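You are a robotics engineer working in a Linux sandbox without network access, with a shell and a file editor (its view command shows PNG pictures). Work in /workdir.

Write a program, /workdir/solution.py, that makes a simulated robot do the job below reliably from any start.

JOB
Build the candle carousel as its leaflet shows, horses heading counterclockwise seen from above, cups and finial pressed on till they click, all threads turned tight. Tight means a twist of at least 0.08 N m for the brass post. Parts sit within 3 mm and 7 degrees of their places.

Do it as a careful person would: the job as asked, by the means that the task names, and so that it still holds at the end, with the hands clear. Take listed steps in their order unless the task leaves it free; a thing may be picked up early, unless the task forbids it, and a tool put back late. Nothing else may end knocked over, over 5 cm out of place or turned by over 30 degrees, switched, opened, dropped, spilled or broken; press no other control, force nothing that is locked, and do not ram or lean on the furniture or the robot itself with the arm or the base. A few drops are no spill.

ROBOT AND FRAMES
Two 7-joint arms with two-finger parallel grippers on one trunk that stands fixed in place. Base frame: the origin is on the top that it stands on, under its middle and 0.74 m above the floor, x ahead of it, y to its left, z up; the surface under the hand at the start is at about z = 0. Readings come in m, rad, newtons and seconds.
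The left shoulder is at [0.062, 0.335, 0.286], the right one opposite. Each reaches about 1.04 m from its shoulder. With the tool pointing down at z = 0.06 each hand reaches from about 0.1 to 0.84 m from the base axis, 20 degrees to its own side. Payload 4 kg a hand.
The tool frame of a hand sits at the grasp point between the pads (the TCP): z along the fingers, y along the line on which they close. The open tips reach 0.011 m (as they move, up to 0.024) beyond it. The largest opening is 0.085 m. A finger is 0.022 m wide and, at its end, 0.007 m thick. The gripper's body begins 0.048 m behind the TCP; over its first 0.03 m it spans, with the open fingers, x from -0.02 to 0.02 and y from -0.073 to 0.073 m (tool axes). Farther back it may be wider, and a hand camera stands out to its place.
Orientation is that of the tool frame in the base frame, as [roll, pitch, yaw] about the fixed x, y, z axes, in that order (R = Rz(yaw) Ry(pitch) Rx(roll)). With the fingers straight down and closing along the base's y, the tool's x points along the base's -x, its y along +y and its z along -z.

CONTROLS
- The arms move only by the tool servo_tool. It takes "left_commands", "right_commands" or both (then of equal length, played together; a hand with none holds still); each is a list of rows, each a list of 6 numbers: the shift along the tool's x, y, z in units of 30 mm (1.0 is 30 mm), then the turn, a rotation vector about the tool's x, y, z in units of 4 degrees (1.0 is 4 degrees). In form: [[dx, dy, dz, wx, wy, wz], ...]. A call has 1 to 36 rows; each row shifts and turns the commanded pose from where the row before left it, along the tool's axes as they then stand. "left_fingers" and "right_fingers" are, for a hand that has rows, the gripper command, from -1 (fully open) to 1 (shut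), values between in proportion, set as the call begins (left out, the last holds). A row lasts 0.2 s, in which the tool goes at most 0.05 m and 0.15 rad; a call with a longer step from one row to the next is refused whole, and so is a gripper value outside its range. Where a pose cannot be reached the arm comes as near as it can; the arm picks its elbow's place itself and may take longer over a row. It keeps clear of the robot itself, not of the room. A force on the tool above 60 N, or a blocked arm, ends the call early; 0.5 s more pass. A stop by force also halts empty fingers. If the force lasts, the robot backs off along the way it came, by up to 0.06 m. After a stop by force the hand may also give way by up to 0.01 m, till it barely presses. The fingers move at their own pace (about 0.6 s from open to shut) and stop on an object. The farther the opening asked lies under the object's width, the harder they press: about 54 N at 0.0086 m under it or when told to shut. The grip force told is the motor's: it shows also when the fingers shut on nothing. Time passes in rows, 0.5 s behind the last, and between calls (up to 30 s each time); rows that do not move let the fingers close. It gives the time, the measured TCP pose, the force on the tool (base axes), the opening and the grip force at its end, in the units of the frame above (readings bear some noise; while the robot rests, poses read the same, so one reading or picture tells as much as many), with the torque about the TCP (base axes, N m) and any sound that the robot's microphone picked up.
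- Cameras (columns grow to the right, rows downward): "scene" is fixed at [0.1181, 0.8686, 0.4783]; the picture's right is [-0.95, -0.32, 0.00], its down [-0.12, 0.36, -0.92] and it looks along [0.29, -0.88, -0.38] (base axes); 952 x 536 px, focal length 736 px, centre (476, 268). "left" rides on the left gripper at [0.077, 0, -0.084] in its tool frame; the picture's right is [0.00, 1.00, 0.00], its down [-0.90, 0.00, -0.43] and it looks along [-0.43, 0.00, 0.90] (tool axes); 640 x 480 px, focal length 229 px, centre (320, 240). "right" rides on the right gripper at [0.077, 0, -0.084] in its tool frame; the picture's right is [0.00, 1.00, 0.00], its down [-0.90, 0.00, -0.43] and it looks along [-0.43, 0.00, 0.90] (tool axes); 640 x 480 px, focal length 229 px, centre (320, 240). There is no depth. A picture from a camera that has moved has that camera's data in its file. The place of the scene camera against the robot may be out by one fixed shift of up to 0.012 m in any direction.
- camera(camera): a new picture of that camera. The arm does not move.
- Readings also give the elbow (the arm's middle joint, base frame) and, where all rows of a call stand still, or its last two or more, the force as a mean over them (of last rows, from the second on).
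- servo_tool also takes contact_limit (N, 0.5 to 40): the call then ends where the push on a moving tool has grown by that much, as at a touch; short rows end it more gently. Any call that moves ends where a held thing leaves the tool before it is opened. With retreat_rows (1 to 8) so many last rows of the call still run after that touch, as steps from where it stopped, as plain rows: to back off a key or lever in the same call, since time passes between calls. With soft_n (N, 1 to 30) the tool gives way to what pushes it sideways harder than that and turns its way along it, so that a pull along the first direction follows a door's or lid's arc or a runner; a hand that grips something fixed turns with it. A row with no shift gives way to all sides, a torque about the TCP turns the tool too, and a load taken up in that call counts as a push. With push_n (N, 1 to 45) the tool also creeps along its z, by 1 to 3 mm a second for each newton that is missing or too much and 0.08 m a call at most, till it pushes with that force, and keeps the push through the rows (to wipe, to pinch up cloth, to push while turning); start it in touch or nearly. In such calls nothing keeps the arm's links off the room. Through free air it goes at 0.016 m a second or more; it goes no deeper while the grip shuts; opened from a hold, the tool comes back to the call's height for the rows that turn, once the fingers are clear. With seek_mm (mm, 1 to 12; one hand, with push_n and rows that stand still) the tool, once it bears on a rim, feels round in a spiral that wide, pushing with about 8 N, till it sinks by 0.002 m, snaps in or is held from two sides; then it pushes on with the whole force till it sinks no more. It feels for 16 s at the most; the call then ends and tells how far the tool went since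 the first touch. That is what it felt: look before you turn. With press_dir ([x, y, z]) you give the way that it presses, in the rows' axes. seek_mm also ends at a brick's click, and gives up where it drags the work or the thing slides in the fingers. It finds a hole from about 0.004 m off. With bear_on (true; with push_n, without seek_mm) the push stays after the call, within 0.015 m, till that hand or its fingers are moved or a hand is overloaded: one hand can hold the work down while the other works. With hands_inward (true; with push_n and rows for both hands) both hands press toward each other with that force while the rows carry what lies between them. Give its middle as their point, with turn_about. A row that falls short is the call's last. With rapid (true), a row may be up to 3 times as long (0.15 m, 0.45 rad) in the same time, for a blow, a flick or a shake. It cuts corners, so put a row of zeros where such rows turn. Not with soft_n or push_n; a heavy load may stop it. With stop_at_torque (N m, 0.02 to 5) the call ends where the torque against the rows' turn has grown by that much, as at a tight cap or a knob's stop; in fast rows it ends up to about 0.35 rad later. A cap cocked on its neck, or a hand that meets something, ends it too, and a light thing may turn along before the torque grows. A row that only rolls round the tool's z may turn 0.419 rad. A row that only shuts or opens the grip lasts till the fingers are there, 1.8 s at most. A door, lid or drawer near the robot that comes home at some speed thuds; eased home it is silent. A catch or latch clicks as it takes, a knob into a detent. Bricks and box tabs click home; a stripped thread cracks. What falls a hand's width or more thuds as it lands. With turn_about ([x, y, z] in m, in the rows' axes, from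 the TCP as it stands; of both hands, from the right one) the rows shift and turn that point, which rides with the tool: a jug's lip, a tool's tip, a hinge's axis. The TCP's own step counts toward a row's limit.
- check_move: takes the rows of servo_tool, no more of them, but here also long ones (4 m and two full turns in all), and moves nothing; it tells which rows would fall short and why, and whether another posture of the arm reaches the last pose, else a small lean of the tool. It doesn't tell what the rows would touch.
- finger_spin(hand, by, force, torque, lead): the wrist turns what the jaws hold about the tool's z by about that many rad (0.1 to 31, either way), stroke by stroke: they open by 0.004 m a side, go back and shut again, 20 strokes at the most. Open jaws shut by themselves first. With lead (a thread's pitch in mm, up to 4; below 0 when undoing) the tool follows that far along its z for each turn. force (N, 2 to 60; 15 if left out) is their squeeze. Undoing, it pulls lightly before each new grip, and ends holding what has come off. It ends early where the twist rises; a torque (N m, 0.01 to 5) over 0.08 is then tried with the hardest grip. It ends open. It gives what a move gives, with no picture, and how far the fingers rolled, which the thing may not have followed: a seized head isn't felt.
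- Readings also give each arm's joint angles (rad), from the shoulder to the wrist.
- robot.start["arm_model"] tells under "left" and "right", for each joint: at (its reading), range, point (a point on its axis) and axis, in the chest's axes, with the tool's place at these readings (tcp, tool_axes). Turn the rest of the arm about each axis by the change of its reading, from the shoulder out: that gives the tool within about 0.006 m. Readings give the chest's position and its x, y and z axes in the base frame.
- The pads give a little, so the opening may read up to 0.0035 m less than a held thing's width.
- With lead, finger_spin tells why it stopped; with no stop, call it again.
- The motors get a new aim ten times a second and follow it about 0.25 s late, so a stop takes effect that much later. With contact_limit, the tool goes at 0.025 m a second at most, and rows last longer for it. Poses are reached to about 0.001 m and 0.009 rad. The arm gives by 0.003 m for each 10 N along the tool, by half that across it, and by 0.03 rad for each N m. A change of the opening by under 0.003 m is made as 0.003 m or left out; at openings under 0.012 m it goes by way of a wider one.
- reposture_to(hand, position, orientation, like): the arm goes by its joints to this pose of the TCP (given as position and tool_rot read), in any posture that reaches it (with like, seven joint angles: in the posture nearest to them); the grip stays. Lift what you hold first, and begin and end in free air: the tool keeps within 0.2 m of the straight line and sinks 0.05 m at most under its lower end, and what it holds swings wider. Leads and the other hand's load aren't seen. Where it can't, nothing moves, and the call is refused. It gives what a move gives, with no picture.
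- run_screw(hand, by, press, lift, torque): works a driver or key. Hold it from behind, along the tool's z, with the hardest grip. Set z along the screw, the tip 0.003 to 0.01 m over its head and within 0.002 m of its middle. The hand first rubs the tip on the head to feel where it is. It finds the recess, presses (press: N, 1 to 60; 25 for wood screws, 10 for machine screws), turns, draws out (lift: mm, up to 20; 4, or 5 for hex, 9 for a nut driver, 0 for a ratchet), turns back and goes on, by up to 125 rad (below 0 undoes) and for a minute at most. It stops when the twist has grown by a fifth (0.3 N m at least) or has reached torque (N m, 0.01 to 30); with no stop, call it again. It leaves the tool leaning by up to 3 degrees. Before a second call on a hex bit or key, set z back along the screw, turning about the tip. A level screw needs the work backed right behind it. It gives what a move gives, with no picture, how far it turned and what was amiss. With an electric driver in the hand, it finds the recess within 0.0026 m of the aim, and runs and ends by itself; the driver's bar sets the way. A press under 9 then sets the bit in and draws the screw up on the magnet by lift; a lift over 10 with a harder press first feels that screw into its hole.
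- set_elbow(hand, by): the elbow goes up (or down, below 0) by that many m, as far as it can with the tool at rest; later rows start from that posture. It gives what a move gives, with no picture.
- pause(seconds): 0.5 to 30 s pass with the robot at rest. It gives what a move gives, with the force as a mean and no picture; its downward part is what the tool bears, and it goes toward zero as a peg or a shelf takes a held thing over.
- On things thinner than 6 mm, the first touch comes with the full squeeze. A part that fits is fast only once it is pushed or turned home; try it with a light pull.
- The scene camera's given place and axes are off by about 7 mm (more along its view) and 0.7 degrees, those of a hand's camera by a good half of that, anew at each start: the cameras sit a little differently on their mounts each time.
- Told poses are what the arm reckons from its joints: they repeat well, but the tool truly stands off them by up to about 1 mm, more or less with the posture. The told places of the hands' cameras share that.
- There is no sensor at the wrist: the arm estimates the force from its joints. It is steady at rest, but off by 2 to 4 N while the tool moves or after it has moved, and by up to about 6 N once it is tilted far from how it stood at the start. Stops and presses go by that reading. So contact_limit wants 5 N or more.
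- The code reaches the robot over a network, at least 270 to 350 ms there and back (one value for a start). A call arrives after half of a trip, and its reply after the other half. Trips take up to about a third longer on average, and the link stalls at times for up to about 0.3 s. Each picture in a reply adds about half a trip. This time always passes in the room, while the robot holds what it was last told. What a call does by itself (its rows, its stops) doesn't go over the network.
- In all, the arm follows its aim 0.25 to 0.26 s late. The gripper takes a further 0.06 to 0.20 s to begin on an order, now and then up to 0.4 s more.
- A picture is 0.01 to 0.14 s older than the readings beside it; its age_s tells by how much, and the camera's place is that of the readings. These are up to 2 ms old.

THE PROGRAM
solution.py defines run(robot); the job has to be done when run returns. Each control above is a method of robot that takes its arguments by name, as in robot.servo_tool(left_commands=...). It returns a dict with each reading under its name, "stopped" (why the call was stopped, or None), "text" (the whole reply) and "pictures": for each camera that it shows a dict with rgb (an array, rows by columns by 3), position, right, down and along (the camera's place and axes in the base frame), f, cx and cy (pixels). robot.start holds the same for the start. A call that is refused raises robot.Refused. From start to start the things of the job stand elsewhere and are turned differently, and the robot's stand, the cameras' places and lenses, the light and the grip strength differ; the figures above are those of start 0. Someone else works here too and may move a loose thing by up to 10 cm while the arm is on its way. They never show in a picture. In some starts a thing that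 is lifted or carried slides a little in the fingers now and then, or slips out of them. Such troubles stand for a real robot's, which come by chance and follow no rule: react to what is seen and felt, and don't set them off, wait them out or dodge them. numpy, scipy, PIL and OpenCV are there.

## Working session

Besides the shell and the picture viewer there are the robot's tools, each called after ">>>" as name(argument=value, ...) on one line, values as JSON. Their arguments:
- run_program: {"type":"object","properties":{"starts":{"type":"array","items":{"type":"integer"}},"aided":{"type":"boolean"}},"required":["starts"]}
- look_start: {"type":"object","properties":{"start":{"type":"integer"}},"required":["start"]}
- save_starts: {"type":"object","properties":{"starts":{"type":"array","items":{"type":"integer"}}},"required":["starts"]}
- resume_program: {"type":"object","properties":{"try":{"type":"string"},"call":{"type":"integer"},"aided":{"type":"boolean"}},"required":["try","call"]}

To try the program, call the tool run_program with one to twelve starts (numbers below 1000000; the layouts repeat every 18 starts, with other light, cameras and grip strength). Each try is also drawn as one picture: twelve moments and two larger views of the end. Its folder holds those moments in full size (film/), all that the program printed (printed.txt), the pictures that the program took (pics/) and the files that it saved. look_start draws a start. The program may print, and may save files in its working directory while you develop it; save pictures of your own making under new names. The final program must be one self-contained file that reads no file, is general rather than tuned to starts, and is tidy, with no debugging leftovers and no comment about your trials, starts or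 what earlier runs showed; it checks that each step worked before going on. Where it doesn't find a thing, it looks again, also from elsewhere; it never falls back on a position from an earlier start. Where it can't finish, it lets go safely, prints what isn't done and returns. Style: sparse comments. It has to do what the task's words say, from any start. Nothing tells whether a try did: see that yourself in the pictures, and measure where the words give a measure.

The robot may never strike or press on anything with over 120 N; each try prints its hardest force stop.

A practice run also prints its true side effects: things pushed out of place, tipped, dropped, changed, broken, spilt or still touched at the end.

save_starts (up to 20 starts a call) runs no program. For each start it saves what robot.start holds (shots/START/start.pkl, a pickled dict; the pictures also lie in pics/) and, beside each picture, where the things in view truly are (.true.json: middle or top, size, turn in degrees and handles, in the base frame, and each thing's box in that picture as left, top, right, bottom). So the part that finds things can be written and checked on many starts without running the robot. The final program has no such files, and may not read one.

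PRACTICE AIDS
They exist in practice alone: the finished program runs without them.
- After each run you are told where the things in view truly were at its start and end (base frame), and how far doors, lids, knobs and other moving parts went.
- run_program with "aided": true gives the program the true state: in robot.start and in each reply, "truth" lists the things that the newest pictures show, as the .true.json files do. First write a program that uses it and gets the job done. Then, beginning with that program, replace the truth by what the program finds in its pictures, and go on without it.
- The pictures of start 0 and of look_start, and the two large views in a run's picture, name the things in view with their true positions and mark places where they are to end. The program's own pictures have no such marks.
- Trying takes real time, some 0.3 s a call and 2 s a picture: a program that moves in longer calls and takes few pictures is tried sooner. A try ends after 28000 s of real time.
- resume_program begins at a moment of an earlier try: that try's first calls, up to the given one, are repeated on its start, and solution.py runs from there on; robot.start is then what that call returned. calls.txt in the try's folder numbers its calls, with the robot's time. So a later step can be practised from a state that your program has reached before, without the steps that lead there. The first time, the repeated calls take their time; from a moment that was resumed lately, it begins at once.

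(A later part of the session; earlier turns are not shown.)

```bash
cd /workdir && cat src/a_geom.py src/b_shapes.py src/c_arm.py
```

```text
"""Builds the candle carousel: cups, post, turntable, horses, candles, canopy, fan, finial."""
import itertools

import cv2
import numpy as np
from scipy import ndimage
from scipy.optimize import least_squares
from scipy.spatial import ConvexHull
from scipy.spatial.transform import Rotation

PI = np.pi
UP = np.array([0.0, 0.0, 1.0])
rad = np.radians
norm = np.linalg.norm


class Trouble(Exception):
    """A step did not work."""


# ---------------------------------------------------------------- geometry

def frame(position=(0, 0, 0), turn=(0, 0, 0)):
    pose = np.eye(4)
    pose[:3, :3] = Rotation.from_rotvec(np.array(turn, float)).as_matrix()
    pose[:3, 3] = position
    return pose


def spin(angle):
    return frame(turn=(0, 0, angle))


def upright(position, yaw=0.0):
    return frame(position, (0, 0, yaw))


def tool_pose(position, yaw, tilt=0.0):
    """Fingers down, camera toward yaw; a positive tilt points the fingers toward yaw, camera on top."""
    return upright(position, yaw) @ frame(turn=(0, -tilt, 0)) @ frame(turn=(PI, 0, 0))


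def inverse(pose):
    return np.linalg.inv(pose)


def apply(pose, points):
    return np.asarray(points, float) @ pose[:3, :3].T + pose[:3, 3]


def shifted(pose, shift):
    out = pose.copy()
    out[:3, 3] += shift
    return out


def rotvec(pose):
    return Rotation.from_matrix(pose[:3, :3]).as_rotvec()


def wrap(angle):
    return (angle + PI) % (2 * PI) - PI


def heading(vector):
    return np.arctan2(vector[1], vector[0])


def lean(pose):
    return np.arccos(np.clip(pose[2, 2], -1, 1))


def swing(start, end):
    """Rotation vector of the shortest turn between two unit vectors."""
    axis = np.cross(start, end)
    return axis / max(norm(axis), 1e-9) * np.arctan2(norm(axis), np.dot(start, end))


def ring(radius, z, sides, centre=(0, 0)):
    a = np.arange(sides) * 2 * PI / sides
    return np.stack([centre[0] + radius * np.cos(a), centre[1] + radius * np.sin(a), np.full(sides, z)], 1)


def lathe(profile, sides=24, centre=(0, 0)):
    """Corners of a convex solid of revolution, from (radius, z) pairs."""
    return np.vstack([ring(r, z, sides, centre) for r, z in profile])


def cylinder(radius, low, high, sides=24, centre=(0, 0)):
    return lathe([(radius, low), (radius, high)], sides, centre)


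def box(x, y, z):
    return np.array(list(itertools.product(x, y, z)), float)


def slab(outline, half):
    """An outline in x, z, drawn out along y."""
    return np.array([(x, y, z) for x, z in outline for y in (-half, half)], float)


class Shape:
    """A union of coloured convex solids, each given by its corners."""

    def __init__(self, solids, scale=0.001):
        self.colours = [colour for colour, _ in solids]
        self.corners = [np.asarray(corners, float) * scale for _, corners in solids]
        self.hulls = [ConvexHull(corners) for corners in self.corners]
        planes = [np.unique(np.round(hull.equations, 7), axis=0) for hull in self.hulls]
        self.first = np.cumsum([0] + [len(p) for p in planes[:-1]])
        self.planes = np.vstack(planes).astype(np.float32)
        self.all_corners = np.vstack(self.corners)
        self.low, self.high = self.all_corners.min(0), self.all_corners.max(0)
        self.middle = (self.low + self.high) / 2
        self.radius = norm(self.all_corners - self.middle, axis=1).max()
        self.skins = {}

    def distances(self, points):
        """Lower bound of the distance from each point to each solid."""
        offsets = points.astype(np.float32) @ self.planes[:, :3].T + self.planes[:, 3]
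        return np.maximum.reduceat(offsets, self.first, axis=1)

    def clearance(self, pose, points, reach=0.03):
        local = (points - pose[:3, 3]) @ pose[:3, :3]
        local = local[((local > self.low - reach) & (local < self.high + reach)).all(1)]
        return min(reach, self.distances(local).min()) if len(local) else reach

    def cast(self, origin, rays):
        """Distance to, and number of, the first solid that each ray meets."""
        height = self.planes[:, :3] @ origin.astype(np.float32) + self.planes[:, 3]
        slope = rays.astype(np.float32) @ self.planes[:, :3].T
        slope[np.abs(slope) < 1e-9] = 1e-9
        t = -height / slope
        enter = np.maximum.reduceat(np.where(slope < 0, t, -np.inf), self.first, axis=1)
        leave = np.minimum.reduceat(np.where(slope > 0, t, np.inf), self.first, axis=1)
        enter[(enter >= leave) | (enter <= 0)] = np.inf
        return enter.min(1), enter.argmin(1)

    def skin(self, spacing):
        """Points over the outer surface."""
        if spacing not in self.skins:
            points = []
            for hull in self.hulls:
                for a, b, c in hull.points[hull.simplices]:
                    n = int(np.ceil(max(norm(a - b), norm(b - c), norm(c - a)) / spacing * 1.5))
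                    i, j = np.triu_indices(n + 1)
                    points.append(a + np.outer(i / n, b - a) + np.outer(1 - j / n, c - a))
            points = np.vstack(points)
            points = points[np.argsort(-norm(points - self.middle, axis=1))]
            points = points[np.unique(np.round(points / spacing), axis=0, return_index=True)[1]]
            self.skins[spacing] = points[self.distances(points).min(1) > -0.0005]
        return self.skins[spacing]


# ---------------------------------------------------------------- shapes, in mm

def tip_reach(opening):
    """How far the fingertips stand beyond the TCP, in m."""
    return 0.024 - 0.0572 + np.sqrt(0.0572 ** 2 - (opening / 2 - 0.006) ** 2)


def hand_shape(opening, made={}):
    gap = round(opening * 500)
    if gap not in made:
        tip = tip_reach(gap / 500) * 1000
        knuckle = (63 + gap * 0.24, -66 - gap * 0.55)

        def link(outline, half):
            return np.array([(x, y, z) for y, z in outline for x in (-half, half)])

        finger = [box((-11, 11), (gap, gap + 7.5), (tip - 38, tip)),
                  box((-8.5, 8.5), (gap + 7, gap + 14.5), (tip - 40, tip - 6)),
                  link([(gap + 2, tip - 37), (gap + 17, tip - 36), (gap + 31, tip - 42), (gap + 31, tip - 52),
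                        (gap + 2, tip - 48)], 13.5),
                  link([(gap + 1, tip - 42), (gap + 13, tip - 44), (20, -82), (7, -78)], 19),
                  link([(gap + 19, tip - 48), (gap + 31, tip - 46), (knuckle[0], knuckle[1] + 5),
                        (knuckle[0], knuckle[1] - 6), (30, -95)], 16)]
        body = [link([(-15, -48), (15, -48), (40, -80), (40, -102), (-40, -102), (-40, -80)], 17),
                cylinder(39, -165, -99, 12), cylinder(47, -350, -160, 12),
                slab([(62, -100), (87, -83), (101, -105), (78, -118)], 14),
                slab([(35, -108), (70, -97), (72, -108), (35, -122)], 8),
                box((30, 76), (-46, 46), (-167, -134)), box((-56, -28), (-22, 22), (-121, -82))]
        made[gap] = Shape([('black', s) for s in finger + [s * (1, -1, 1) for s in finger] + body])
    return made[gap]


MAST = Shape([('black', cylinder(52, 0, 50, 12)), ('black', cylinder(40, 50, 92, 12)),
              ('black', box((-130, 66), (-27, 27), (88, 116))),
              ('black', np.vstack([ring(22, 100, 8), ring(22, 800, 8, (-210, 0))]))])
PEDESTAL = Shape([('white', cylinder(48, 0, 200, 12)), ('white', cylinder(70, 200, 335, 12))])


STUDS = [upright((0.084 * np.cos(a), 0.084 * np.sin(a), 0.022)) for a in rad([45, 135, 225, 315])]
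POCKET_ANGLES = rad([30, 150, 270])


def canopy_sector(number):
    a = rad(30 * number + np.linspace(0, 30, 4))
    return np.vstack([np.c_[r * np.cos(a), r * np.sin(a), np.full(4, z)]
                      for r, z in ((58, 0), (58, 8), (14, 29.6), (14, 0))])


def fan_blade(number):
    flat = np.array([(x, y, z) for x, y in ((12, -2.4), (12, 2.4), (79.5, -14.5), (79.5, 15), (83.6, -11.5),
                                            (83.6, 12)) for z in (-1, 1)])
    return apply(spin(number * PI / 4) @ frame((0, 0, 8), (0.382, 0, 0)), flat)


BALL = np.linspace(-1.1, 1.5, 8)
SHAPES = {
    'base': Shape([('red', lathe([(105.7, 0), (105.7, 18.6), (102.5, 21.8)], 72)),
                   ('blue', cylinder(101.85, 21.7, 22, 72)), ('gold', cylinder(3.3, 22, 32, 12))]
                  + [('gold', cylinder(3, 22, 29.7, 12, stud[:2, 3] * 1000)) for stud in STUDS]),
    'cup': Shape([('gold', lathe([(13, 0), (17, 3.8)])), ('gold', cylinder(10.4, 3.8, 26))]),
    'post': Shape([('gold', cylinder(13.7, 0, 14)), ('gold', cylinder(5.85, 14, 161.5, 16)),
                   ('gold', cylinder(3.4, 161.5, 172, 12))]),
    'turntable': Shape([('gold', cylinder(55.6, 0, 11.3, 48)), ('red', cylinder(12, 11.3, 96.5)),
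                        ('red', cylinder(9.4, 96.5, 134))]
                       + [('shade', apply(spin(a), box((31.4, 46.8), (-17.6, 17.6), (10.3, 11.4))))
                          for a in POCKET_ANGLES]),
    'horse': Shape([('green', box((-17, 17), (-7, 7), (0, 9))), ('red', box((-7, 2), (-6.3, 6.3), (32, 40)))]
                   + [('white', slab(outline, 6)) for outline in (
                       [(-15.5, 9), (-10, 9), (-9, 29), (-16, 29)], [(5.5, 9), (11.3, 9), (11.3, 29), (5.5, 29)],
                       [(-16, 28), (14, 28), (14, 39), (-16, 39)], [(-22.5, 24), (-19.5, 24), (-16, 38), (-21, 37)],
                       [(11, 28), (17, 22), (20, 24), (20, 30), (14, 33)], [(2, 39), (14, 39), (14, 53), (9, 53)],
                       [(13, 47), (21, 42), (23.5, 45), (15, 54), (10, 57)])]),
    'candle': Shape([('red', lathe([(6.6, 0), (6.6, 47.7), (2.5, 51.6)]))]),
    'canopy': Shape([(('red', 'white')[k % 2], canopy_sector(k)) for k in range(12)]
                    + [('blue', cylinder(14.3, 28, 42))]),
    'fan': Shape([('gold', fan_blade(k)) for k in range(8)] + [('red', cylinder(15.7, 0, 26))]),
    'finial': Shape([('gold', cylinder(10.7, 0, 16)),
                     ('gold', lathe(zip(12.35 * np.cos(BALL), 28 + 12.35 * np.sin(BALL))))]),
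    'block': Shape([('gold', box((-90, 90), (-19, 19), (0, 16)))]),
}
COUNTS = {'base': 1, 'turntable': 1, 'canopy': 1, 'fan': 1, 'post': 1, 'finial': 1, 'cup': 4, 'candle': 4, 'horse': 3}
FOLDS = {'base': 4, 'turntable': 3, 'canopy': 6, 'fan': 8, 'horse': 1, 'block': 2}
FALLEN = {'cup': [(0, 106.5), (0, 180)], 'candle': [(0, 90)], 'post': [(0, 93.2)], 'turntable': [(0, 110.8)],
          'finial': [(0, 88)], 'horse': [(91, 0), (-91, 0)], 'canopy': [(0, 142), (0, 180)], 'fan': [(0, 176)]}


def resting(kind, tip=(0, 0)):
    """The part tipped by so many degrees about x and y, on the table with its middle over the origin."""
    pose = frame(turn=rad([*tip, 0]))
    middle = apply(pose, SHAPES[kind].middle) * any(tip)
    return shifted(pose, (-middle[0], -middle[1], -apply(pose, SHAPES[kind].all_corners)[:, 2].min()))

# ---------------------------------------------------------------- arms

UPPER_ARM, FOREARM, WRIST = 0.4208, 0.3144, 0.3099
ROW_SHIFT, ROW_TURN = 0.03, rad(4)


def lean_and_yaw(pose):
    tip = swing(-UP, pose[:3, 2])
    return tip, heading((frame(turn=-tip) @ pose)[:3, 0])


def blend(start, end, turns=0, step=0.02):
    """Poses along the straight line, with so many extra full turns about the vertical."""
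    (tip0, yaw0), (tip1, yaw1) = lean_and_yaw(start), lean_and_yaw(end)
    yaw = wrap(yaw1 - yaw0) + 2 * PI * turns
    shift = end[:3, 3] - start[:3, 3]
    n = int(np.ceil(max(norm(shift) / step, (abs(yaw) + norm(tip1 - tip0)) / 0.13, 1)))
    return [frame(start[:3, 3] + s * shift, tip0 + s * (tip1 - tip0)) @ tool_pose((0, 0, 0), yaw0 + s * yaw)
            for s in np.arange(1, n + 1) / n]


def rows_through(start, poses):
    rows = []
    for pose in poses:
        step = inverse(start) @ pose
        rows.append([float(v) for v in np.r_[step[:3, 3] / ROW_SHIFT, rotvec(step) / ROW_TURN]])
        start = pose
    return rows


class Arm:
    def __init__(self, robot, side, readings):
        self.robot, self.side, self.readings = robot, side, readings
        self.sign = 1 if side == 'left' else -1
        foot = np.array(robot.start['arm_model'][side]['point'][0])
        self.shoulder = np.r_[foot[:2], robot.start['chest position'][2]]
        self.aim = self.pose

    def reading(self, name):
        return np.array(self.readings[f'{self.side}_{name}'], float)

    @property
    def pose(self):
        return frame(self.reading('position'), Rotation.from_euler('xyz', self.reading('tool_rot')).as_rotvec())

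    @property
    def opening(self):
        return float(self.reading('width'))

    def posture(self, poses):
        """For each pose with the elbow up: elbow, wrist, the three wrist angles, and the room to the limits."""
        poses = np.asarray(poses).reshape(-1, 4, 4)
        wrist = poses[:, :3, 3] - WRIST * poses[:, :3, 2]
        out = wrist - self.shoulder
        span = norm(out, axis=1)
        bend = np.arccos(np.clip((span ** 2 - UPPER_ARM ** 2 - FOREARM ** 2) / (2 * UPPER_ARM * FOREARM), -1, 1))
        dip = np.arccos(out[:, 2] / span) + np.arctan2(UPPER_ARM * np.sin(bend), FOREARM + UPPER_ARM * np.cos(bend))
        azimuth = np.arctan2(out[:, 1], out[:, 0])
        forearm = Rotation.from_euler('ZY', np.stack([azimuth, dip], 1)).as_matrix()
        m = forearm.transpose(0, 2, 1) @ poses[:, :3, :3]
        angles = np.stack([np.arctan2(m[:, 1, 2], m[:, 0, 2]), np.arccos(np.clip(m[:, 2, 2], -1, 1)),
                           np.arctan2(-m[:, 2, 1], m[:, 2, 0])], 1)
        room = np.min([(span - 0.248) * 10, (0.725 - span) * 10, (np.hypot(out[:, 0], out[:, 1]) - 0.08) * 10,
                       2.4 - np.abs(azimuth), 2.7 - np.abs(angles[:, 0]), 2.0 - angles[:, 1], angles[:, 1] - 0.15,
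                       3.0 - np.abs(angles[:, 2])], axis=0)
        return wrist - FOREARM * forearm[:, :, 2], wrist, angles, room

    def room(self, poses):
        return self.posture(poses)[3]

    def bones(self, elbow, wrist):
        s = np.linspace(0, 1, 9)[:, None]
        return np.vstack([self.shoulder + s * (elbow - self.shoulder), elbow + s * (wrist - elbow)])

    def take(self, reply):
        self.readings.update({k: v for k, v in reply.items() if k.startswith(('left_', 'right_', 'time'))})
        return reply

    def servo(self, poses, opening=None, **options):
        """Runs through the poses; returns the last reply, early if a call was stopped."""
        if opening is not None:
            options[f'{self.side}_fingers'] = float(np.clip(1 - opening / 0.0425, -1, 1))
        for i in range(0, len(poses), 36):
            rows = rows_through(self.pose, poses[i:i + 36])
            reply = self.take(self.robot.servo_tool(**{f'{self.side}_commands': rows}, **options))
            if reply['stopped']:
                break
        return reply

    def line(self, goal, step=0.02, **options):
        return self.servo(blend(self.pose, goal, step=step), **options)

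    def reaches(self, poses):
        picked = [poses[int(i)] for i in np.linspace(0, len(poses) - 1, min(len(poses), 36)).round()]
        reply = self.robot.check_move(**{f'{self.side}_commands': rows_through(self.pose, picked)})
        return 'fall short' not in reply['text']

    def plain_joints(self, pose):
        """Joint angles with the elbow up, for an upright tool."""
        elbow, wrist, angles, _ = (v[0] for v in self.posture(pose))
        azimuth = heading(wrist - self.shoulder)
        upper, fore = apply(spin(-azimuth), [elbow - self.shoulder, wrist - elbow])
        rise = np.arctan2(upper[0], upper[2])
        bend = np.arctan2(fore[0], fore[2]) - rise
        return np.array([-azimuth * self.sign, rise, 0, bend % (2 * PI), 0, angles[1], angles[2] * self.sign])

    def reposture(self, pose):
        orientation = Rotation.from_matrix(pose[:3, :3]).as_euler('xyz')
        self.take(self.robot.reposture_to(hand=self.side, position=pose[:3, 3].tolist(),
                                          orientation=orientation.tolist(), like=self.plain_joints(pose).tolist()))
```

```bash
cd /workdir && cat src/d_vision.py
```

```text
# ---------------------------------------------------------------- vision

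COLOURS = ['none', 'black', 'white', 'red', 'blue', 'green', 'gold', 'shade', 'paper']


class Thing:
    def __init__(self, kind, pose, shape=None):
        self.kind, self.pose = kind, pose
        self.shape = shape or SHAPES[kind]
        self.placed = False

    @property
    def middle(self):
        return apply(self.pose, self.shape.middle)

    def at(self, pose):
        return Thing(self.kind, pose, self.shape)


def ramp(value, low, high):
    return np.clip((value - low) / (high - low), 0, 1)


def camera_pose(picture):
    axes = np.array([picture['right'], picture['down'], picture['along']], float).T
    return frame(picture['position'], Rotation.from_matrix(axes).as_rotvec())


def colour_maps(rgb):
    """The picture balanced on the grey top, and how well each pixel fits each colour."""
    rgb = rgb.astype(np.float32)
    few = rgb[:330:4, ::4].reshape(-1, 3) + 1
    few = few[(few.min(1) > 35) & (few.max(1) < 245)]
    tint = np.log(few[:, [0, 2]] / few[:, [1]])
    cast, level = np.array([0.08, -0.04]), 110.0
    for width in (0.35, 0.2, 0.12, 0.08):
        grey = norm(tint - cast, axis=1) < width
        if grey.sum() > 50:
            cast, level = np.median(tint[grey], axis=0), np.median(few[grey, 1])
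    rgb *= (110 / level / np.exp([cast[0], 0, cast[1]])).astype(np.float32)
    r, g, b = cv2.split(cv2.GaussianBlur(rgb, (0, 0), 0.6))
    total = r + g + b + 25
    warm, yellow, light = (r - g) / total, (g - b) / total, np.log(total / 355)
    plain = 1 - ramp(np.hypot(warm, yellow), 0.05, 0.10)
    around = cv2.GaussianBlur(light * plain, (0, 0), 18) / (cv2.GaussianBlur(plain, (0, 0), 18) + 1e-3)
    return rgb, {'red': ramp(warm - 0.7 * np.maximum(yellow, 0), 0.05, 0.16),
                 'gold': ramp(yellow, 0.05, 0.13) * ramp(warm - yellow, 0.14, 0.06),
                 'blue': ramp(-yellow, 0.04, 0.13) * ramp(-warm, -0.02, 0.02),
                 'green': ramp(-warm + 0.06 * ramp(light, -0.3, -0.8), 0.015, 0.06) * ramp(yellow, -0.03, 0.01),
                 'white': ramp(light - around, -0.05, 0.25) * (1 - ramp(np.hypot(warm, yellow), 0.08, 0.14)),
                 'paper': ramp(light, 0.25, 0.5) * (1 - ramp(np.hypot(warm, yellow), 0.10, 0.16)),
                 'shade': -light, 'plain': plain}


class View:
    """A picture from a hand's camera; the lens holds that camera's measured offset."""

    def __init__(self, picture, lens, opening):
        self.told, self.lens = camera_pose(picture), lens
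        self.f, self.centre = picture['f'], np.array([picture['cx'], picture['cy']])
        self.rgb, self.maps = colour_maps(picture['rgb'])
        self.size = np.array(self.rgb.shape[1::-1])
        self.hand = Thing('hand', self.told @ inverse(lens.mount), hand_shape(opening))

    @property
    def pose(self):
        return self.told @ self.lens.offset

    def project(self, points, pose=None):
        pose = self.pose if pose is None else pose
        local = (points - pose[:3, 3]) @ pose[:3, :3]
        return self.centre + self.f * local[..., :2] / np.maximum(local[..., 2:], 0.005)

    def inside(self, pixels, border=2):
        return ((pixels > border) & (pixels < self.size - 1 - border)).all(-1)

    def rays(self, pixels):
        local = np.c_[(pixels - self.centre) / self.f, np.ones(len(pixels))]
        return local / norm(local, axis=1)[:, None] @ self.pose[:3, :3].T

    def render(self, things, pixels):
        """For each pixel the number of the thing seen (or -1), its colour and its distance."""
        rays, eye = self.rays(pixels), self.pose[:3, 3]
        owner, colour, depth = np.full(len(rays), -1), np.zeros(len(rays), int), np.full(len(rays), np.inf)
        for number, thing in enumerate(things):
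            toward = thing.middle - eye
            near = np.flatnonzero(toward @ toward - (rays @ toward) ** 2 < thing.shape.radius ** 2)
            if len(near):
                distance, solid = thing.shape.cast(apply(inverse(thing.pose), eye), rays[near] @ thing.pose[:3, :3])
                hit = distance < depth[near]
                owner[near[hit]], depth[near[hit]] = number, distance[hit]
                colour[near[hit]] = np.array([COLOURS.index(c) for c in thing.shape.colours])[solid[hit]]
        return owner, colour, depth

    def cover(self, things, margin=1):
        """Mask of the pixels that the things take up."""
        mask, eye = np.zeros(self.rgb.shape[:2], np.uint8), self.pose
        for thing in things:
            for corners in thing.shape.corners:
                points = apply(thing.pose, corners)
                points = points[(points - eye[:3, 3]) @ eye[:3, 2] > 0.02]
                if len(points) > 2:
                    cv2.fillConvexPoly(mask, cv2.convexHull(self.project(points).round().astype(np.int32)), 1)
        return cv2.dilate(mask, np.ones((2 * margin + 1,) * 2, np.uint8)) > 0

    def sample(self, image, pixels):
        flat = pixels.reshape(-1, 2).T[::-1]
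        if image.ndim == 2:
            return ndimage.map_coordinates(image, flat, order=1, mode='nearest').reshape(pixels.shape[:-1])
        return np.stack([self.sample(image[..., c], pixels) for c in range(3)], -1)


class Lens:
    def __init__(self, mount):
        self.mount, self.offset = mount, np.eye(4)


def outline(thing, view, others):
    """Visible points on the thing's colour borders: own coordinates, pixels, outward normals, colours."""
    found = []
    for colour, corners in zip(thing.shape.colours, thing.shape.corners):
        pixels = view.project(apply(thing.pose, corners))
        if not view.inside(pixels, -200).any():
            continue
        order = cv2.convexHull(pixels.astype(np.float32), returnPoints=False)[:, 0]
        order = np.r_[order, order[0]]
        sides = np.diff(pixels[order], axis=0)
        way = np.r_[0, np.cumsum(norm(sides, axis=1))]
        count = int(np.clip(way[-1] / 2, 6, 140))
        at = (np.arange(count) + 0.5) * way[-1] / count
        k = np.clip(np.searchsorted(way, at) - 1, 0, len(sides) - 1)
        share = ((at - way[k]) / (way[k + 1] - way[k]))[:, None]
        normals = sides[k][:, ::-1] * (1, -1) / norm(sides[k], axis=1)[:, None]
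        found.append(np.c_[corners[order[k]] * (1 - share) + corners[order[k + 1]] * share, normals,
                           np.full(count, COLOURS.index(colour))])
    if not found:
        return np.zeros((0, 3)), np.zeros((0, 2)), np.zeros((0, 2)), np.zeros(0, int)
    found = np.vstack(found)
    points, normals, colours = found[:, :3], found[:, 3:5], found[:, 5].astype(int)
    world = apply(thing.pose, points)
    pixels, distance = view.project(world), norm(world - view.pose[:3, 3], axis=1)
    owner, colour, depth = (v.reshape(4, -1) for v in view.render(
        [thing, view.hand] + others, np.vstack([pixels + t * normals for t in (-0.5, -2, 1, 3)])))
    seen = (view.inside(pixels, 4) & (owner[0] == 0) & (colour[0] == colours) & (owner[1] != 1)
            & (depth[0] > distance - 0.008) & (colour[2] != colours) & (colour[3] != colours)
            & ((owner[2:] <= 0) | (depth[2:] > distance - 0.002)).all(0))
    return points[seen], pixels[seen], normals[seen], colours[seen]


def find_edges(view, pixels, normals, colours, reach):
    """Where each colour ends along its normal, and how clearly."""
    steps = np.arange(-reach - 3, reach + 3.01, 0.5)
    line = pixels[:, None] + steps[:, None] * normals[:, None]
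    side = normals[:, None, ::-1] * (0.8, -0.8)
    profile = np.zeros(line.shape[:2])
    for colour in np.unique(colours):
        k = colours == colour
        profile[k] = sum(view.sample(view.maps[COLOURS[colour]], line[k] + s * side[k]) for s in (-1, 0, 1)) / 3
    profile[colours == COLOURS.index('shade')] *= 3
    fall = np.minimum(profile[:, 3:-9] - profile[:, 9:-3], 1.5)
    k = colours == COLOURS.index('white')
    if k.any():
        rgb = np.log(view.sample(view.rgb, line[k]) + 20)
        fall[k] = np.minimum(norm(rgb[:, 4:-8] - rgb[:, 8:-4], axis=2) * 2, 0.5)
    best = (fall * np.exp(-0.5 * (steps[6:-6] / (reach + 1)) ** 2)).argmax(1)
    rows = np.arange(len(best))
    strength, offset = fall[rows, best], steps[6:-6][best]
    window = np.linspace(-2, 2, 9)
    for _ in range(2):
        rgb = view.sample(view.rgb, pixels[:, None] + (offset[:, None] + window)[..., None] * normals[:, None])
        change = np.einsum('ijk,ik->ij', np.diff(rgb, axis=1), rgb[:, -1] - rgb[:, 0]).clip(0) ** 2 + 1e-6
        offset = offset + (change @ (window[1:] - 0.25) / change.sum(1)).clip(-0.75, 0.75)
    return offset, ramp(strength, 0.2, 0.6)


def match(thing, view, others, reach):
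    points, pixels, normals, colours = outline(thing, view, others)
    offset, weight = find_edges(view, pixels, normals, colours, reach) if len(points) else (np.zeros(0),) * 2
    return points, normals, (pixels * normals).sum(1) + offset, weight


def misses(view, camera, pose, matched):
    points, normals, target, weight = matched
    return ((view.project(apply(pose, points), camera) * normals).sum(1) - target) * weight


def tamed(miss, reach):
    """Pixel misses in standard deviations, with outliers damped and no view counting for too much."""
    knee = 0.3 * reach
    return np.sign(miss) * knee * np.sqrt(np.log1p((miss / knee) ** 2)) / 0.3 / np.sqrt(1 + len(miss) / 40)


def fit(thing, views, others, doubt, reaches=(6, 3, 2), pivot=None):
    """The pose whose outline best meets the pictures' edges. Doubt: shifts and turns along the pivot's axes."""
    doubt = np.array(doubt, float)
    free = np.flatnonzero(doubt)
    pivot = frame(thing.pose[:3, 3]) if pivot is None else pivot
    inner = inverse(pivot) @ thing.pose

    def posed(x):
        change = np.zeros(6)
        change[free] = x * doubt[free]
        return pivot @ frame(change[:3], change[3:]) @ inner

    x = np.zeros(len(free))
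    for reach in reaches:
        pairs = [(view, view.pose, match(thing.at(posed(x)), view, others, reach)) for view in views]

        def cost(x):
            pose = posed(x)
            return np.concatenate([tamed(misses(view, camera, pose, m), reach) for view, camera, m in pairs] + [x])

        x = least_squares(cost, x, max_nfev=10).x
    return posed(x)


def agreement(thing, view, others):
    """How well the picture's colours cover the thing and end at its outline (0 to 1), and how much is seen."""
    corners = view.project(apply(thing.pose, thing.shape.all_corners))
    pad = max(3.5, 0.005 * view.f / norm(thing.middle - view.pose[:3, 3]))
    low, high = np.maximum(corners.min(0) - pad, 0), np.minimum(corners.max(0) + pad, view.size - 1)
    if (high - low).min() < 3 or (thing.middle - view.pose[:3, 3]) @ view.pose[:3, 2] < 0.03:
        return 0.0, 0.0
    step = max(1.0, np.sqrt(np.prod(high - low) / 1200))
    grid = np.stack(np.meshgrid(np.arange(low[0], high[0], step), np.arange(low[1], high[1], step)), -1)
    pixels = grid.reshape(-1, 2)
    whole = view.render([thing], pixels)[0] == 0
    near = ndimage.distance_transform_edt(~whole.reshape(grid.shape[:2])).ravel() <= max(pad / step, 1)
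    owner, colour, _ = view.render([thing, view.hand] + others, pixels[near])
    total = weights = 0.0
    for name in set(thing.shape.colours) - {'shade'}:
        same = (colour == COLOURS.index(name)) | ((colour == COLOURS.index('shade')) & (name == 'gold'))
        mine, clear = (owner == 0) & same, (owner <= 0) | ((owner > 1) & ~same & ~whole[near])
        if mine.any():
            seen = view.sample(view.maps[name], pixels[near])
            weight = np.sqrt(mine.sum()) * (0.3 if name == 'white' else 1)
            beside = clear & ~mine
            total += weight * (seen[mine].mean() - seen[beside].sum() / max(min(beside.sum(), 2 * mine.sum()), 1))
            weights += weight
    in_frame = view.inside(corners, 0).mean()
    return total / max(weights, 1e-9), in_frame * (owner == 0).sum() / max(whole.sum(), 1)


def score(thing, views, others):
    """Mean agreement over the views that show the thing."""
    quality, seen = np.array([agreement(thing, view, others) for view in views]).T
    return float(quality @ seen ** 2 / (seen @ seen + 0.02))


def calibrate(lens, views, base, others, reaches=(14, 8, 4, 2, 2)):
    """Finds the camera's offset on its mount from views of the base taken all round."""
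    doubt = np.array([0.004] * 3 + [0.008] * 3 + [0.01, 0.01, 0.05])
    start, x = base.pose, np.zeros(9)

    def posed(x):
        v = x * doubt
        return frame(v[:3], v[3:6]), shifted(start, (v[6], v[7], 0)) @ spin(v[8])

    for reach in reaches:
        pairs = [(view, match(base, view, others, reach)) for view in views]

        def cost(x):
            offset, pose = posed(x)
            return np.concatenate([tamed(misses(v, v.told @ offset, pose, m), reach) for v, m in pairs] + [x])

        x = least_squares(cost, x, max_nfev=10).x
        lens.offset, base.pose = posed(x)
    return float(np.median(np.abs(np.concatenate([misses(v, v.pose, base.pose, m)[m[3] > 0] for v, m in pairs]))))
```

```bash
cd /workdir && cat src/e_find.py dev.py t5.py
```

```text
# ---------------------------------------------------------------- finding things

CELL = 0.004
LEAN_BACK = 140
LEVELS = np.array([0.001, 0.006, 0.012, 0.02, 0.028, 0.038, 0.05, 0.065, 0.085, 0.11, 0.135, 0.16])
TRACED = ['red', 'gold', 'blue', 'green', 'paper']
TABLE = (np.array([-0.06, -0.9]), np.array([0.8, 1.0]))


class Grid:
    """Level sheets of cells over a part of the table, for laying the pictures over one another."""

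    def __init__(self, low, high):
        self.low = np.array(low)
        self.count = np.ceil((np.array(high) - low) / CELL).astype(int)
        self.xy = self.low + CELL * np.moveaxis(np.indices(self.count), 0, -1)

    def gather(self, view, image, z):
        """The picture as it falls on the sheet at height z."""
        to_camera = inverse(view.pose)[:3] @ [[0, CELL, self.low[0]], [CELL, 0, self.low[1]], [0, 0, z], [0, 0, 1]]
        lens = np.array([[view.f, 0, view.centre[0]], [0, view.f, view.centre[1]], [0, 0, 1]])
        sheet = cv2.warpPerspective(image, lens @ to_camera, tuple(self.count[::-1]),
                                    flags=cv2.INTER_LINEAR | cv2.WARP_INVERSE_MAP)
        rows, columns = np.ogrid[:self.count[0], :self.count[1]]
        sheet[to_camera[2, 0] * columns + to_camera[2, 1] * rows + to_camera[2, 2] < 0.03] = 0
        return sheet

    def colours(self, views, known):
        """For each colour and level, the share of the views that show it there, known things left out."""
        total = np.zeros((len(LEVELS), *self.count, len(TRACED) + 1), np.float32)
        for view in views:
            free = ~view.cover(known + [view.hand], 2)
            image = np.dstack([view.maps[c] * free for c in TRACED] + [free]).astype(np.float32)
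            span = ((self.xy - view.pose[:2, 3]) ** 2).sum(-1) + view.pose[2, 3] ** 2
            weight = ((0.15 / span) ** 2).clip(0, 2).astype(np.float32)[..., None]
            for level, z in enumerate(LEVELS):
                total[level] += weight * np.dstack([self.gather(view, image[..., k:k + 3], z) for k in (0, 3)])
        return np.moveaxis(total[..., :-1] / (total[..., -1:] + 0.1), -1, 0).copy()


def template(kind, rest, made={}):
    """Points where the part's colours should show, and points beside them where they should not."""
    key = (kind, rest.tobytes())
    if key not in made:
        shape, rows = SHAPES[kind], []
        skin = shape.skin(max(0.004, shape.radius / 12))
        solids = shape.distances(skin).argmin(1)
        inward = np.array([corners.mean(0) for corners in shape.corners])[solids] - skin
        points = apply(rest, skin + np.clip(inward, -0.003, 0.003) * (1, 1, 0))
        colours = np.array(shape.colours)[solids]
        for colour in sorted(set(colours) & set(TRACED)):
            inner = points[(colours == colour) & (points[:, 2] < LEVELS[-1]) & (points[:, 2] > 0.002)]
            outer = (inner[:, None] + ring(0.012, 0, 6)).reshape(-1, 3)
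            outer = outer[shape.distances(apply(inverse(rest), outer)).min(1) > 0.007]
            for group, weight in ((inner, 1), (outer, -0.7)):
                group = np.random.default_rng(0).permutation(group)[:24]
                rows += [(*p, TRACED.index(colour), weight / len(group)) for p in group]
        made[key] = np.array(rows)
        made[key][:, 4] /= made[key][:, 4].clip(0).sum()
    return made[key]


def proposals(kind, rests, grid, colours, number):
    """The poses at which the part's template best meets the colours."""
    pad = int(SHAPES[kind].radius * 2 / CELL) + 5
    best, choice, poses = np.full(grid.count, -1.0), np.zeros(grid.count, int), []
    for rest in rests:
        folds = FOLDS.get(kind, 0) if lean(rest) < 0.1 else 1
        steps = 1 if not folds else 12 if folds < 3 else 4
        for yaw in np.arange(steps) * 2 * PI / max(folds, 1) / steps:
            rows, total = template(kind, rest), np.zeros(grid.count + 2 * pad, np.float32)
            for (x, y, z), (colour, weight) in zip(apply(spin(yaw), rows[:, :3]), rows[:, 3:]):
                i, j = pad - round(x / CELL), pad - round(y / CELL)
                sheet = colours[int(colour), np.abs(LEVELS - z).argmin()]
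                total[i:i + grid.count[0], j:j + grid.count[1]] += np.float32(weight) * sheet
            total = total[pad:-pad, pad:-pad]
            choice[total > best] = len(poses)
            best = np.maximum(best, total)
            poses.append(spin(yaw) @ rest)
    peaks = np.argwhere((best == ndimage.maximum_filter(best, 7)) & (best > 0.12))
    peaks = peaks[np.argsort(-best[tuple(peaks.T)])[:number]]
    return [Thing(kind, shifted(poses[choice[i, j]], (*grid.xy[i, j], 0))) for i, j in peaks]


def best_views(thing, views, others, number=4):
    def worth(view):
        return agreement(thing, view, others)[1] ** 2 / norm(thing.middle - view.pose[:3, 3])

    shown = [v for v in views if v.inside(v.project(thing.middle), -thing.shape.radius * 400)]
    shown = sorted(shown, key=lambda view: norm(thing.middle - view.pose[:3, 3]))[:2 * number + 2]
    return sorted(shown, key=worth, reverse=True)[:number]


def settle(thing, views, others, shift=0.006, turn=0.2, reaches=(5, 3, 2)):
    """The thing moved on its level to where it fits the pictures best."""
    turns = thing.kind in FOLDS or lean(thing.pose) > 0.1
    return thing.at(fit(thing, views, others, [shift, shift, 0, 0, 0, turn * turns], reaches, frame(thing.middle)))


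def turned(thing, angle):
    return thing.at(upright(thing.middle, angle) @ frame(-thing.middle) @ thing.pose)


def pocket_contrast(turntable, views, others):
    total = 0.0
    for view in views:
        _, pixels, normals, colours = outline(turntable, view, others)
        k = colours == COLOURS.index('shade')
        total += (view.sample(view.maps['shade'], pixels[k] - 1.5 * normals[k])
                  - view.sample(view.maps['shade'], pixels[k] + 1.5 * normals[k])).sum()
    return total


def face_pockets(turntable, views, others):
    """The turntable turned to where its pockets show."""
    turns = [turntable.at(turntable.pose @ spin(a)) for a in rad(np.arange(-60, 60, 5))]
    return max(turns, key=lambda thing: pocket_contrast(thing, views, others))


def overlap(a, b):
    if norm(a.middle - b.middle) > a.shape.radius + b.shape.radius:
        return False
    skin = b.shape.skin(max(0.004, b.shape.radius / 12))
    depths = a.shape.distances(apply(inverse(a.pose) @ b.pose, skin)).min(1)
    return depths.min() < -0.003 or (depths < 0.001).mean() > 0.15


def detect(wanted, views, known, area=TABLE, fallen=('finial',), least=0.5):
    """Looks in the pictures for so many things of each kind that are not among the known ones."""
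    grid, found, ranked = Grid(*area), [], []
    colours = grid.colours(views, known)
    for kind, number in wanted.items():
        rests = [resting(kind, tip) for tip in [(0, 0)] + FALLEN.get(kind, []) * (kind in fallen)]
        groups = [rests] if kind == 'horse' else [[rest] for rest in rests]
        for guess in [p for group in groups for p in proposals(kind, group, grid, colours, number + 3)]:
            shown = best_views(guess, views, known)
            if not shown:
                continue
            turns = 12 if kind == 'horse' else 2 if lean(guess.pose) > 0.1 else 1
            guesses = [turned(guess, 2 * PI * k / turns) for k in range(turns)]
            for guess in sorted(guesses, key=lambda thing: -score(thing, shown[:3], known))[:3]:
                thing = settle(guess, shown, known)
                if kind == 'turntable':
                    thing = settle(face_pockets(thing, shown[:2], known), shown, known)
                ranked.append((score(thing, shown, known) / (0.75 if kind == 'horse' else 1), thing))
    for quality, thing in sorted(ranked, key=lambda pair: -pair[0]):
        spare = wanted[thing.kind] - sum(t.kind == thing.kind for t in found)
        if quality > least and spare and not any(overlap(other, thing) for other in known + found):
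            thing.quality = quality
            found.append(thing)
    return found


def find_leaflets(views):
    """Boards that lean back from a wide white edge on the table."""
    grid, boards = Grid(*TABLE), []
    paper = grid.colours(views, [])[TRACED.index('paper'), 0] > 0.55
    patches, count = ndimage.label(ndimage.binary_opening(ndimage.binary_closing(paper, iterations=2)))
    for patch in (patches == k + 1 for k in range(count)):
        columns = np.flatnonzero(patch.any(0))
        front = grid.xy[patch.argmax(0)[columns], columns]
        front = front[np.abs(front[:, 0] - np.median(front[:, 0])) < 0.015]
        if patch.sum() * CELL ** 2 > 0.005 and np.median(front[:, 0]) > 0.45 and len(front) > 20:
            slope, x = np.polyfit(front[:, 1] - front[:, 1].mean(), front[:, 0], 1)
            shape = Shape([('paper', slab([(0, 0), (195, 0), (LEAN_BACK, 267)], np.ptp(front[:, 1]) * 500 + 5))])
            boards.append(Thing('leaflet', upright((x, front[:, 1].mean(), 0), -slope), shape))
    return boards


def bare_table(view):
    """Mask of the wide, smooth, grey stretches in a picture."""
    light = cv2.GaussianBlur(view.maps['shade'], (0, 0), 1.0)
    steep = np.hypot(cv2.Sobel(light, -1, 1, 0), cv2.Sobel(light, -1, 0, 1)) / 8 > 0.022
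    smooth = ~ndimage.binary_closing(steep, iterations=2) & (view.maps['plain'] > 0.3) & (light > -0.45)
    patches, _ = ndimage.label(ndimage.binary_opening(smooth, iterations=2))
    sizes = np.bincount(patches.ravel())
    return ndimage.binary_dilation((sizes > 9000)[patches] & (patches > 0), iterations=2)


def find_clutter(views, known):
    """Points on whatever else stands on the table: all room that no picture shows to be empty."""
    grid = Grid(*TABLE)
    levels = np.arange(0.004, 0.16, 0.012)
    bare, seen = np.zeros((2, len(levels), *grid.count), np.float32)
    for view in views:
        free = ~view.cover(known + [view.hand], 5)
        image = np.dstack([bare_table(view) & free, free]).astype(np.float32)
        for level, z in enumerate(levels):
            sheet = grid.gather(view, image, z)
            bare[level] += sheet[..., 0]
            seen[level] += sheet[..., 1]
    solid = (bare < 0.2 * seen + 0.1) & (seen > 1.5)
    solid[0] = ndimage.binary_opening(solid[0], iterations=2)
    solid = np.logical_and.accumulate(solid, axis=0)
    crust = solid & ~ndimage.binary_erosion(solid)
    crust[:, 1::2] = crust[:, :, 1::2] = False
    level, i, j = np.nonzero(crust)
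    return np.c_[grid.xy[i, j], levels[level]]
import glob,pickle,os,sys,time
for f in sorted(glob.glob('/workdir/src/*.py')): exec(compile(open(f).read(),f,'exec'))
TRUTH=pickle.load(open('/workdir/truth.pkl','rb'))
def shots(s):
    L=pickle.load(open(glob.glob(f'/workdir/runs/00[789]_start{s}/shots.pkl')[0] if isinstance(s,int) else s,'rb'))
    for e in L: e['rgb']=cv2.imdecode(e['png'],1)
    return L
def grid(ims,cols):
    h=max(i.shape[0] for i in ims); w=max(i.shape[1] for i in ims)
    M=np.zeros((-(-len(ims)//cols)*h,cols*w,3),np.uint8)
    for k,i in enumerate(ims): r,c=divmod(k,cols); M[r*h:r*h+i.shape[0],c*w:c*w+i.shape[1]]=i
    return M
def save(ims,cols,name='a'): cv2.imwrite(f'/workdir/v/{name}.png',grid(ims,cols)[:,:,::-1])
MOUNT=np.eye(4); MOUNT[:3,:3]=np.array([[0,1,0],[-0.9028,0,-0.43],[-0.43,0,0.9028]]).T; MOUNT[:3,3]=[0.077,0,-0.084]
KIND={'carousel base':'base','carousel turntable':'turntable','carousel horse':'horse','striped canopy':'canopy','wooden fan':'fan','short red candle':'candle','brass post':'post','yellow finial':'finial','candle cup':'cup'}
def true_pose(t):
    k=KIND[t['name']]; c=np.array(t['centre']); yaw=rad(t['yaw'])
    if t['tilt']<5: return upright((c[0],c[1],c[2]-t['size'][2]/2),yaw)
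    return None
def load(s):
    L=shots(s); lens={}
    for side in('left','right'):
        ms=[inverse(e['tool'])@camera_pose(e) for e in L if e['side']==side]
        if ms: lens[side]=Lens(frame(np.mean([m[:3,3] for m in ms],0),np.mean([rotvec(m) for m in ms],0)))
    for e in L: e['view']=View(e,lens[e['side']],e['opening'])
    return L,lens
def overlay(view,things,focus,others=(),zoom=None,size=300,reach=2,gamma=0.75):
    px=view.project(apply(focus.pose,focus.shape.all_corners)); c=(px.min(0)+px.max(0))/2; h=max((px.max(0)-px.min(0)).max()*0.62,16) if zoom is None else zoom
    k=size/2/h; A=np.array([[k,0,size/2-k*c[0]],[0,k,size/2-k*c[1]]])
    im=cv2.warpAffine((255*np.clip(view.rgb/255,0,1)**gamma).astype(np.uint8),A,(size,size),flags=cv2.INTER_CUBIC)
    for t in things:
        _,p,n,col=outline(t,view,[o for o in others if o is not t])
        for q in p: cv2.circle(im,tuple(np.round((A@np.r_[q,1])*16).astype(int)),12,(0,255,255),-1,cv2.LINE_AA,4)
    return im
def calibrated(s):
    cal={**pickle.load(open('/workdir/cal0.pkl','rb')),**pickle.load(open('/workdir/cal1.pkl','rb'))}
    L,lens=load(s)
    for k in lens: lens[k].offset=cal[s,k][0]
    return L,lens
FIXED=[Thing('mast',np.eye(4),MAST)]+[Thing('ped',frame((0.06,y,0)),PEDESTAL) for y in(0.33,-0.33)]
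def report(s,found):
    out=[]; used=set()
    for t in found:
        c=[(norm(np.array(u['centre'][:2])-t.middle[:2]),i,u) for i,u in enumerate(TRUTH[s]) if KIND.get(u['name'])==t.kind]
        d,i,u=min(c,key=lambda v:v[0]) if c else (9,-1,None)
        if d<0.01:
            used.add(i); e=''
            if t.kind in('horse','turntable','base'): f=FOLDS[t.kind]; e='/%.0f'%(np.degrees(wrap((heading(t.pose[:3,0])-rad(u['yaw']))*f))/f)
            out.append(f"{t.kind[:3]} {d*1000:.1f}{e} q{getattr(t,'quality',0):.2f}")
        else: out.append(f"?{t.kind} {np.round(t.pose[:2,3],3)} {np.degrees(heading(t.pose[:3,0])):.0f} q{getattr(t,'quality',0):.2f}")
    print(s,' | '.join(out),'MISSING',[(u['name'],u['centre']) for i,u in enumerate(TRUTH[s]) if i not in used and u['name'] in KIND],flush=True)
from dev import *
ims=[]
for s in map(int,sys.argv[1:]):
    L,lens=calibrated(s); V=[e['view'] for e in L if e['tag']=='survey']
    t0=time.time(); found=find_leaflets(V)
    print([(np.round(t.pose[:2,3],3),round(t.shape.high[1]*2,2)) for t in found])
    for wanted in ({k:1 for k in('base','turntable','canopy','fan','block')},{k:COUNTS[k] for k in('post','finial','cup','candle','horse')}):
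        found+=detect(wanted,V,FIXED+found,least=0.35)
    P=find_clutter(V,FIXED+found)
    print('t %.1f'%(time.time()-t0),len(P),end=' '); report(s,[t for t in found if t.kind not in('leaflet','block')])
    pickle.dump([(t.kind,t.pose,t.shape.high[1]) for t in found],open(f'/tmp/found{s}.pkl','wb')); np.save(f'/tmp/clutter{s}.npy',P)
    im=np.zeros((300,640,3),np.uint8); uv=lambda p:np.round(np.c_[(1.0-p[:,1])*330,(0.82-p[:,0])*330]).astype(int)
    for (u,v),z in sorted(zip(uv(P).tolist(),P[:,2]),key=lambda a:a[1]): cv2.circle(im,(u,v),2,(int(60+z*1200),int(60+z*600),60),-1)
    for t in FIXED[1:]+found:
        for c in t.shape.corners: cv2.polylines(im,[cv2.convexHull(uv(apply(t.pose,c)))],True,(0,255,255))
    cv2.putText(im,str(s),(300,20),0,0.6,(255,255,255)); cv2.imwrite(f'/tmp/map{s}.png',im[:,:,::-1])
```

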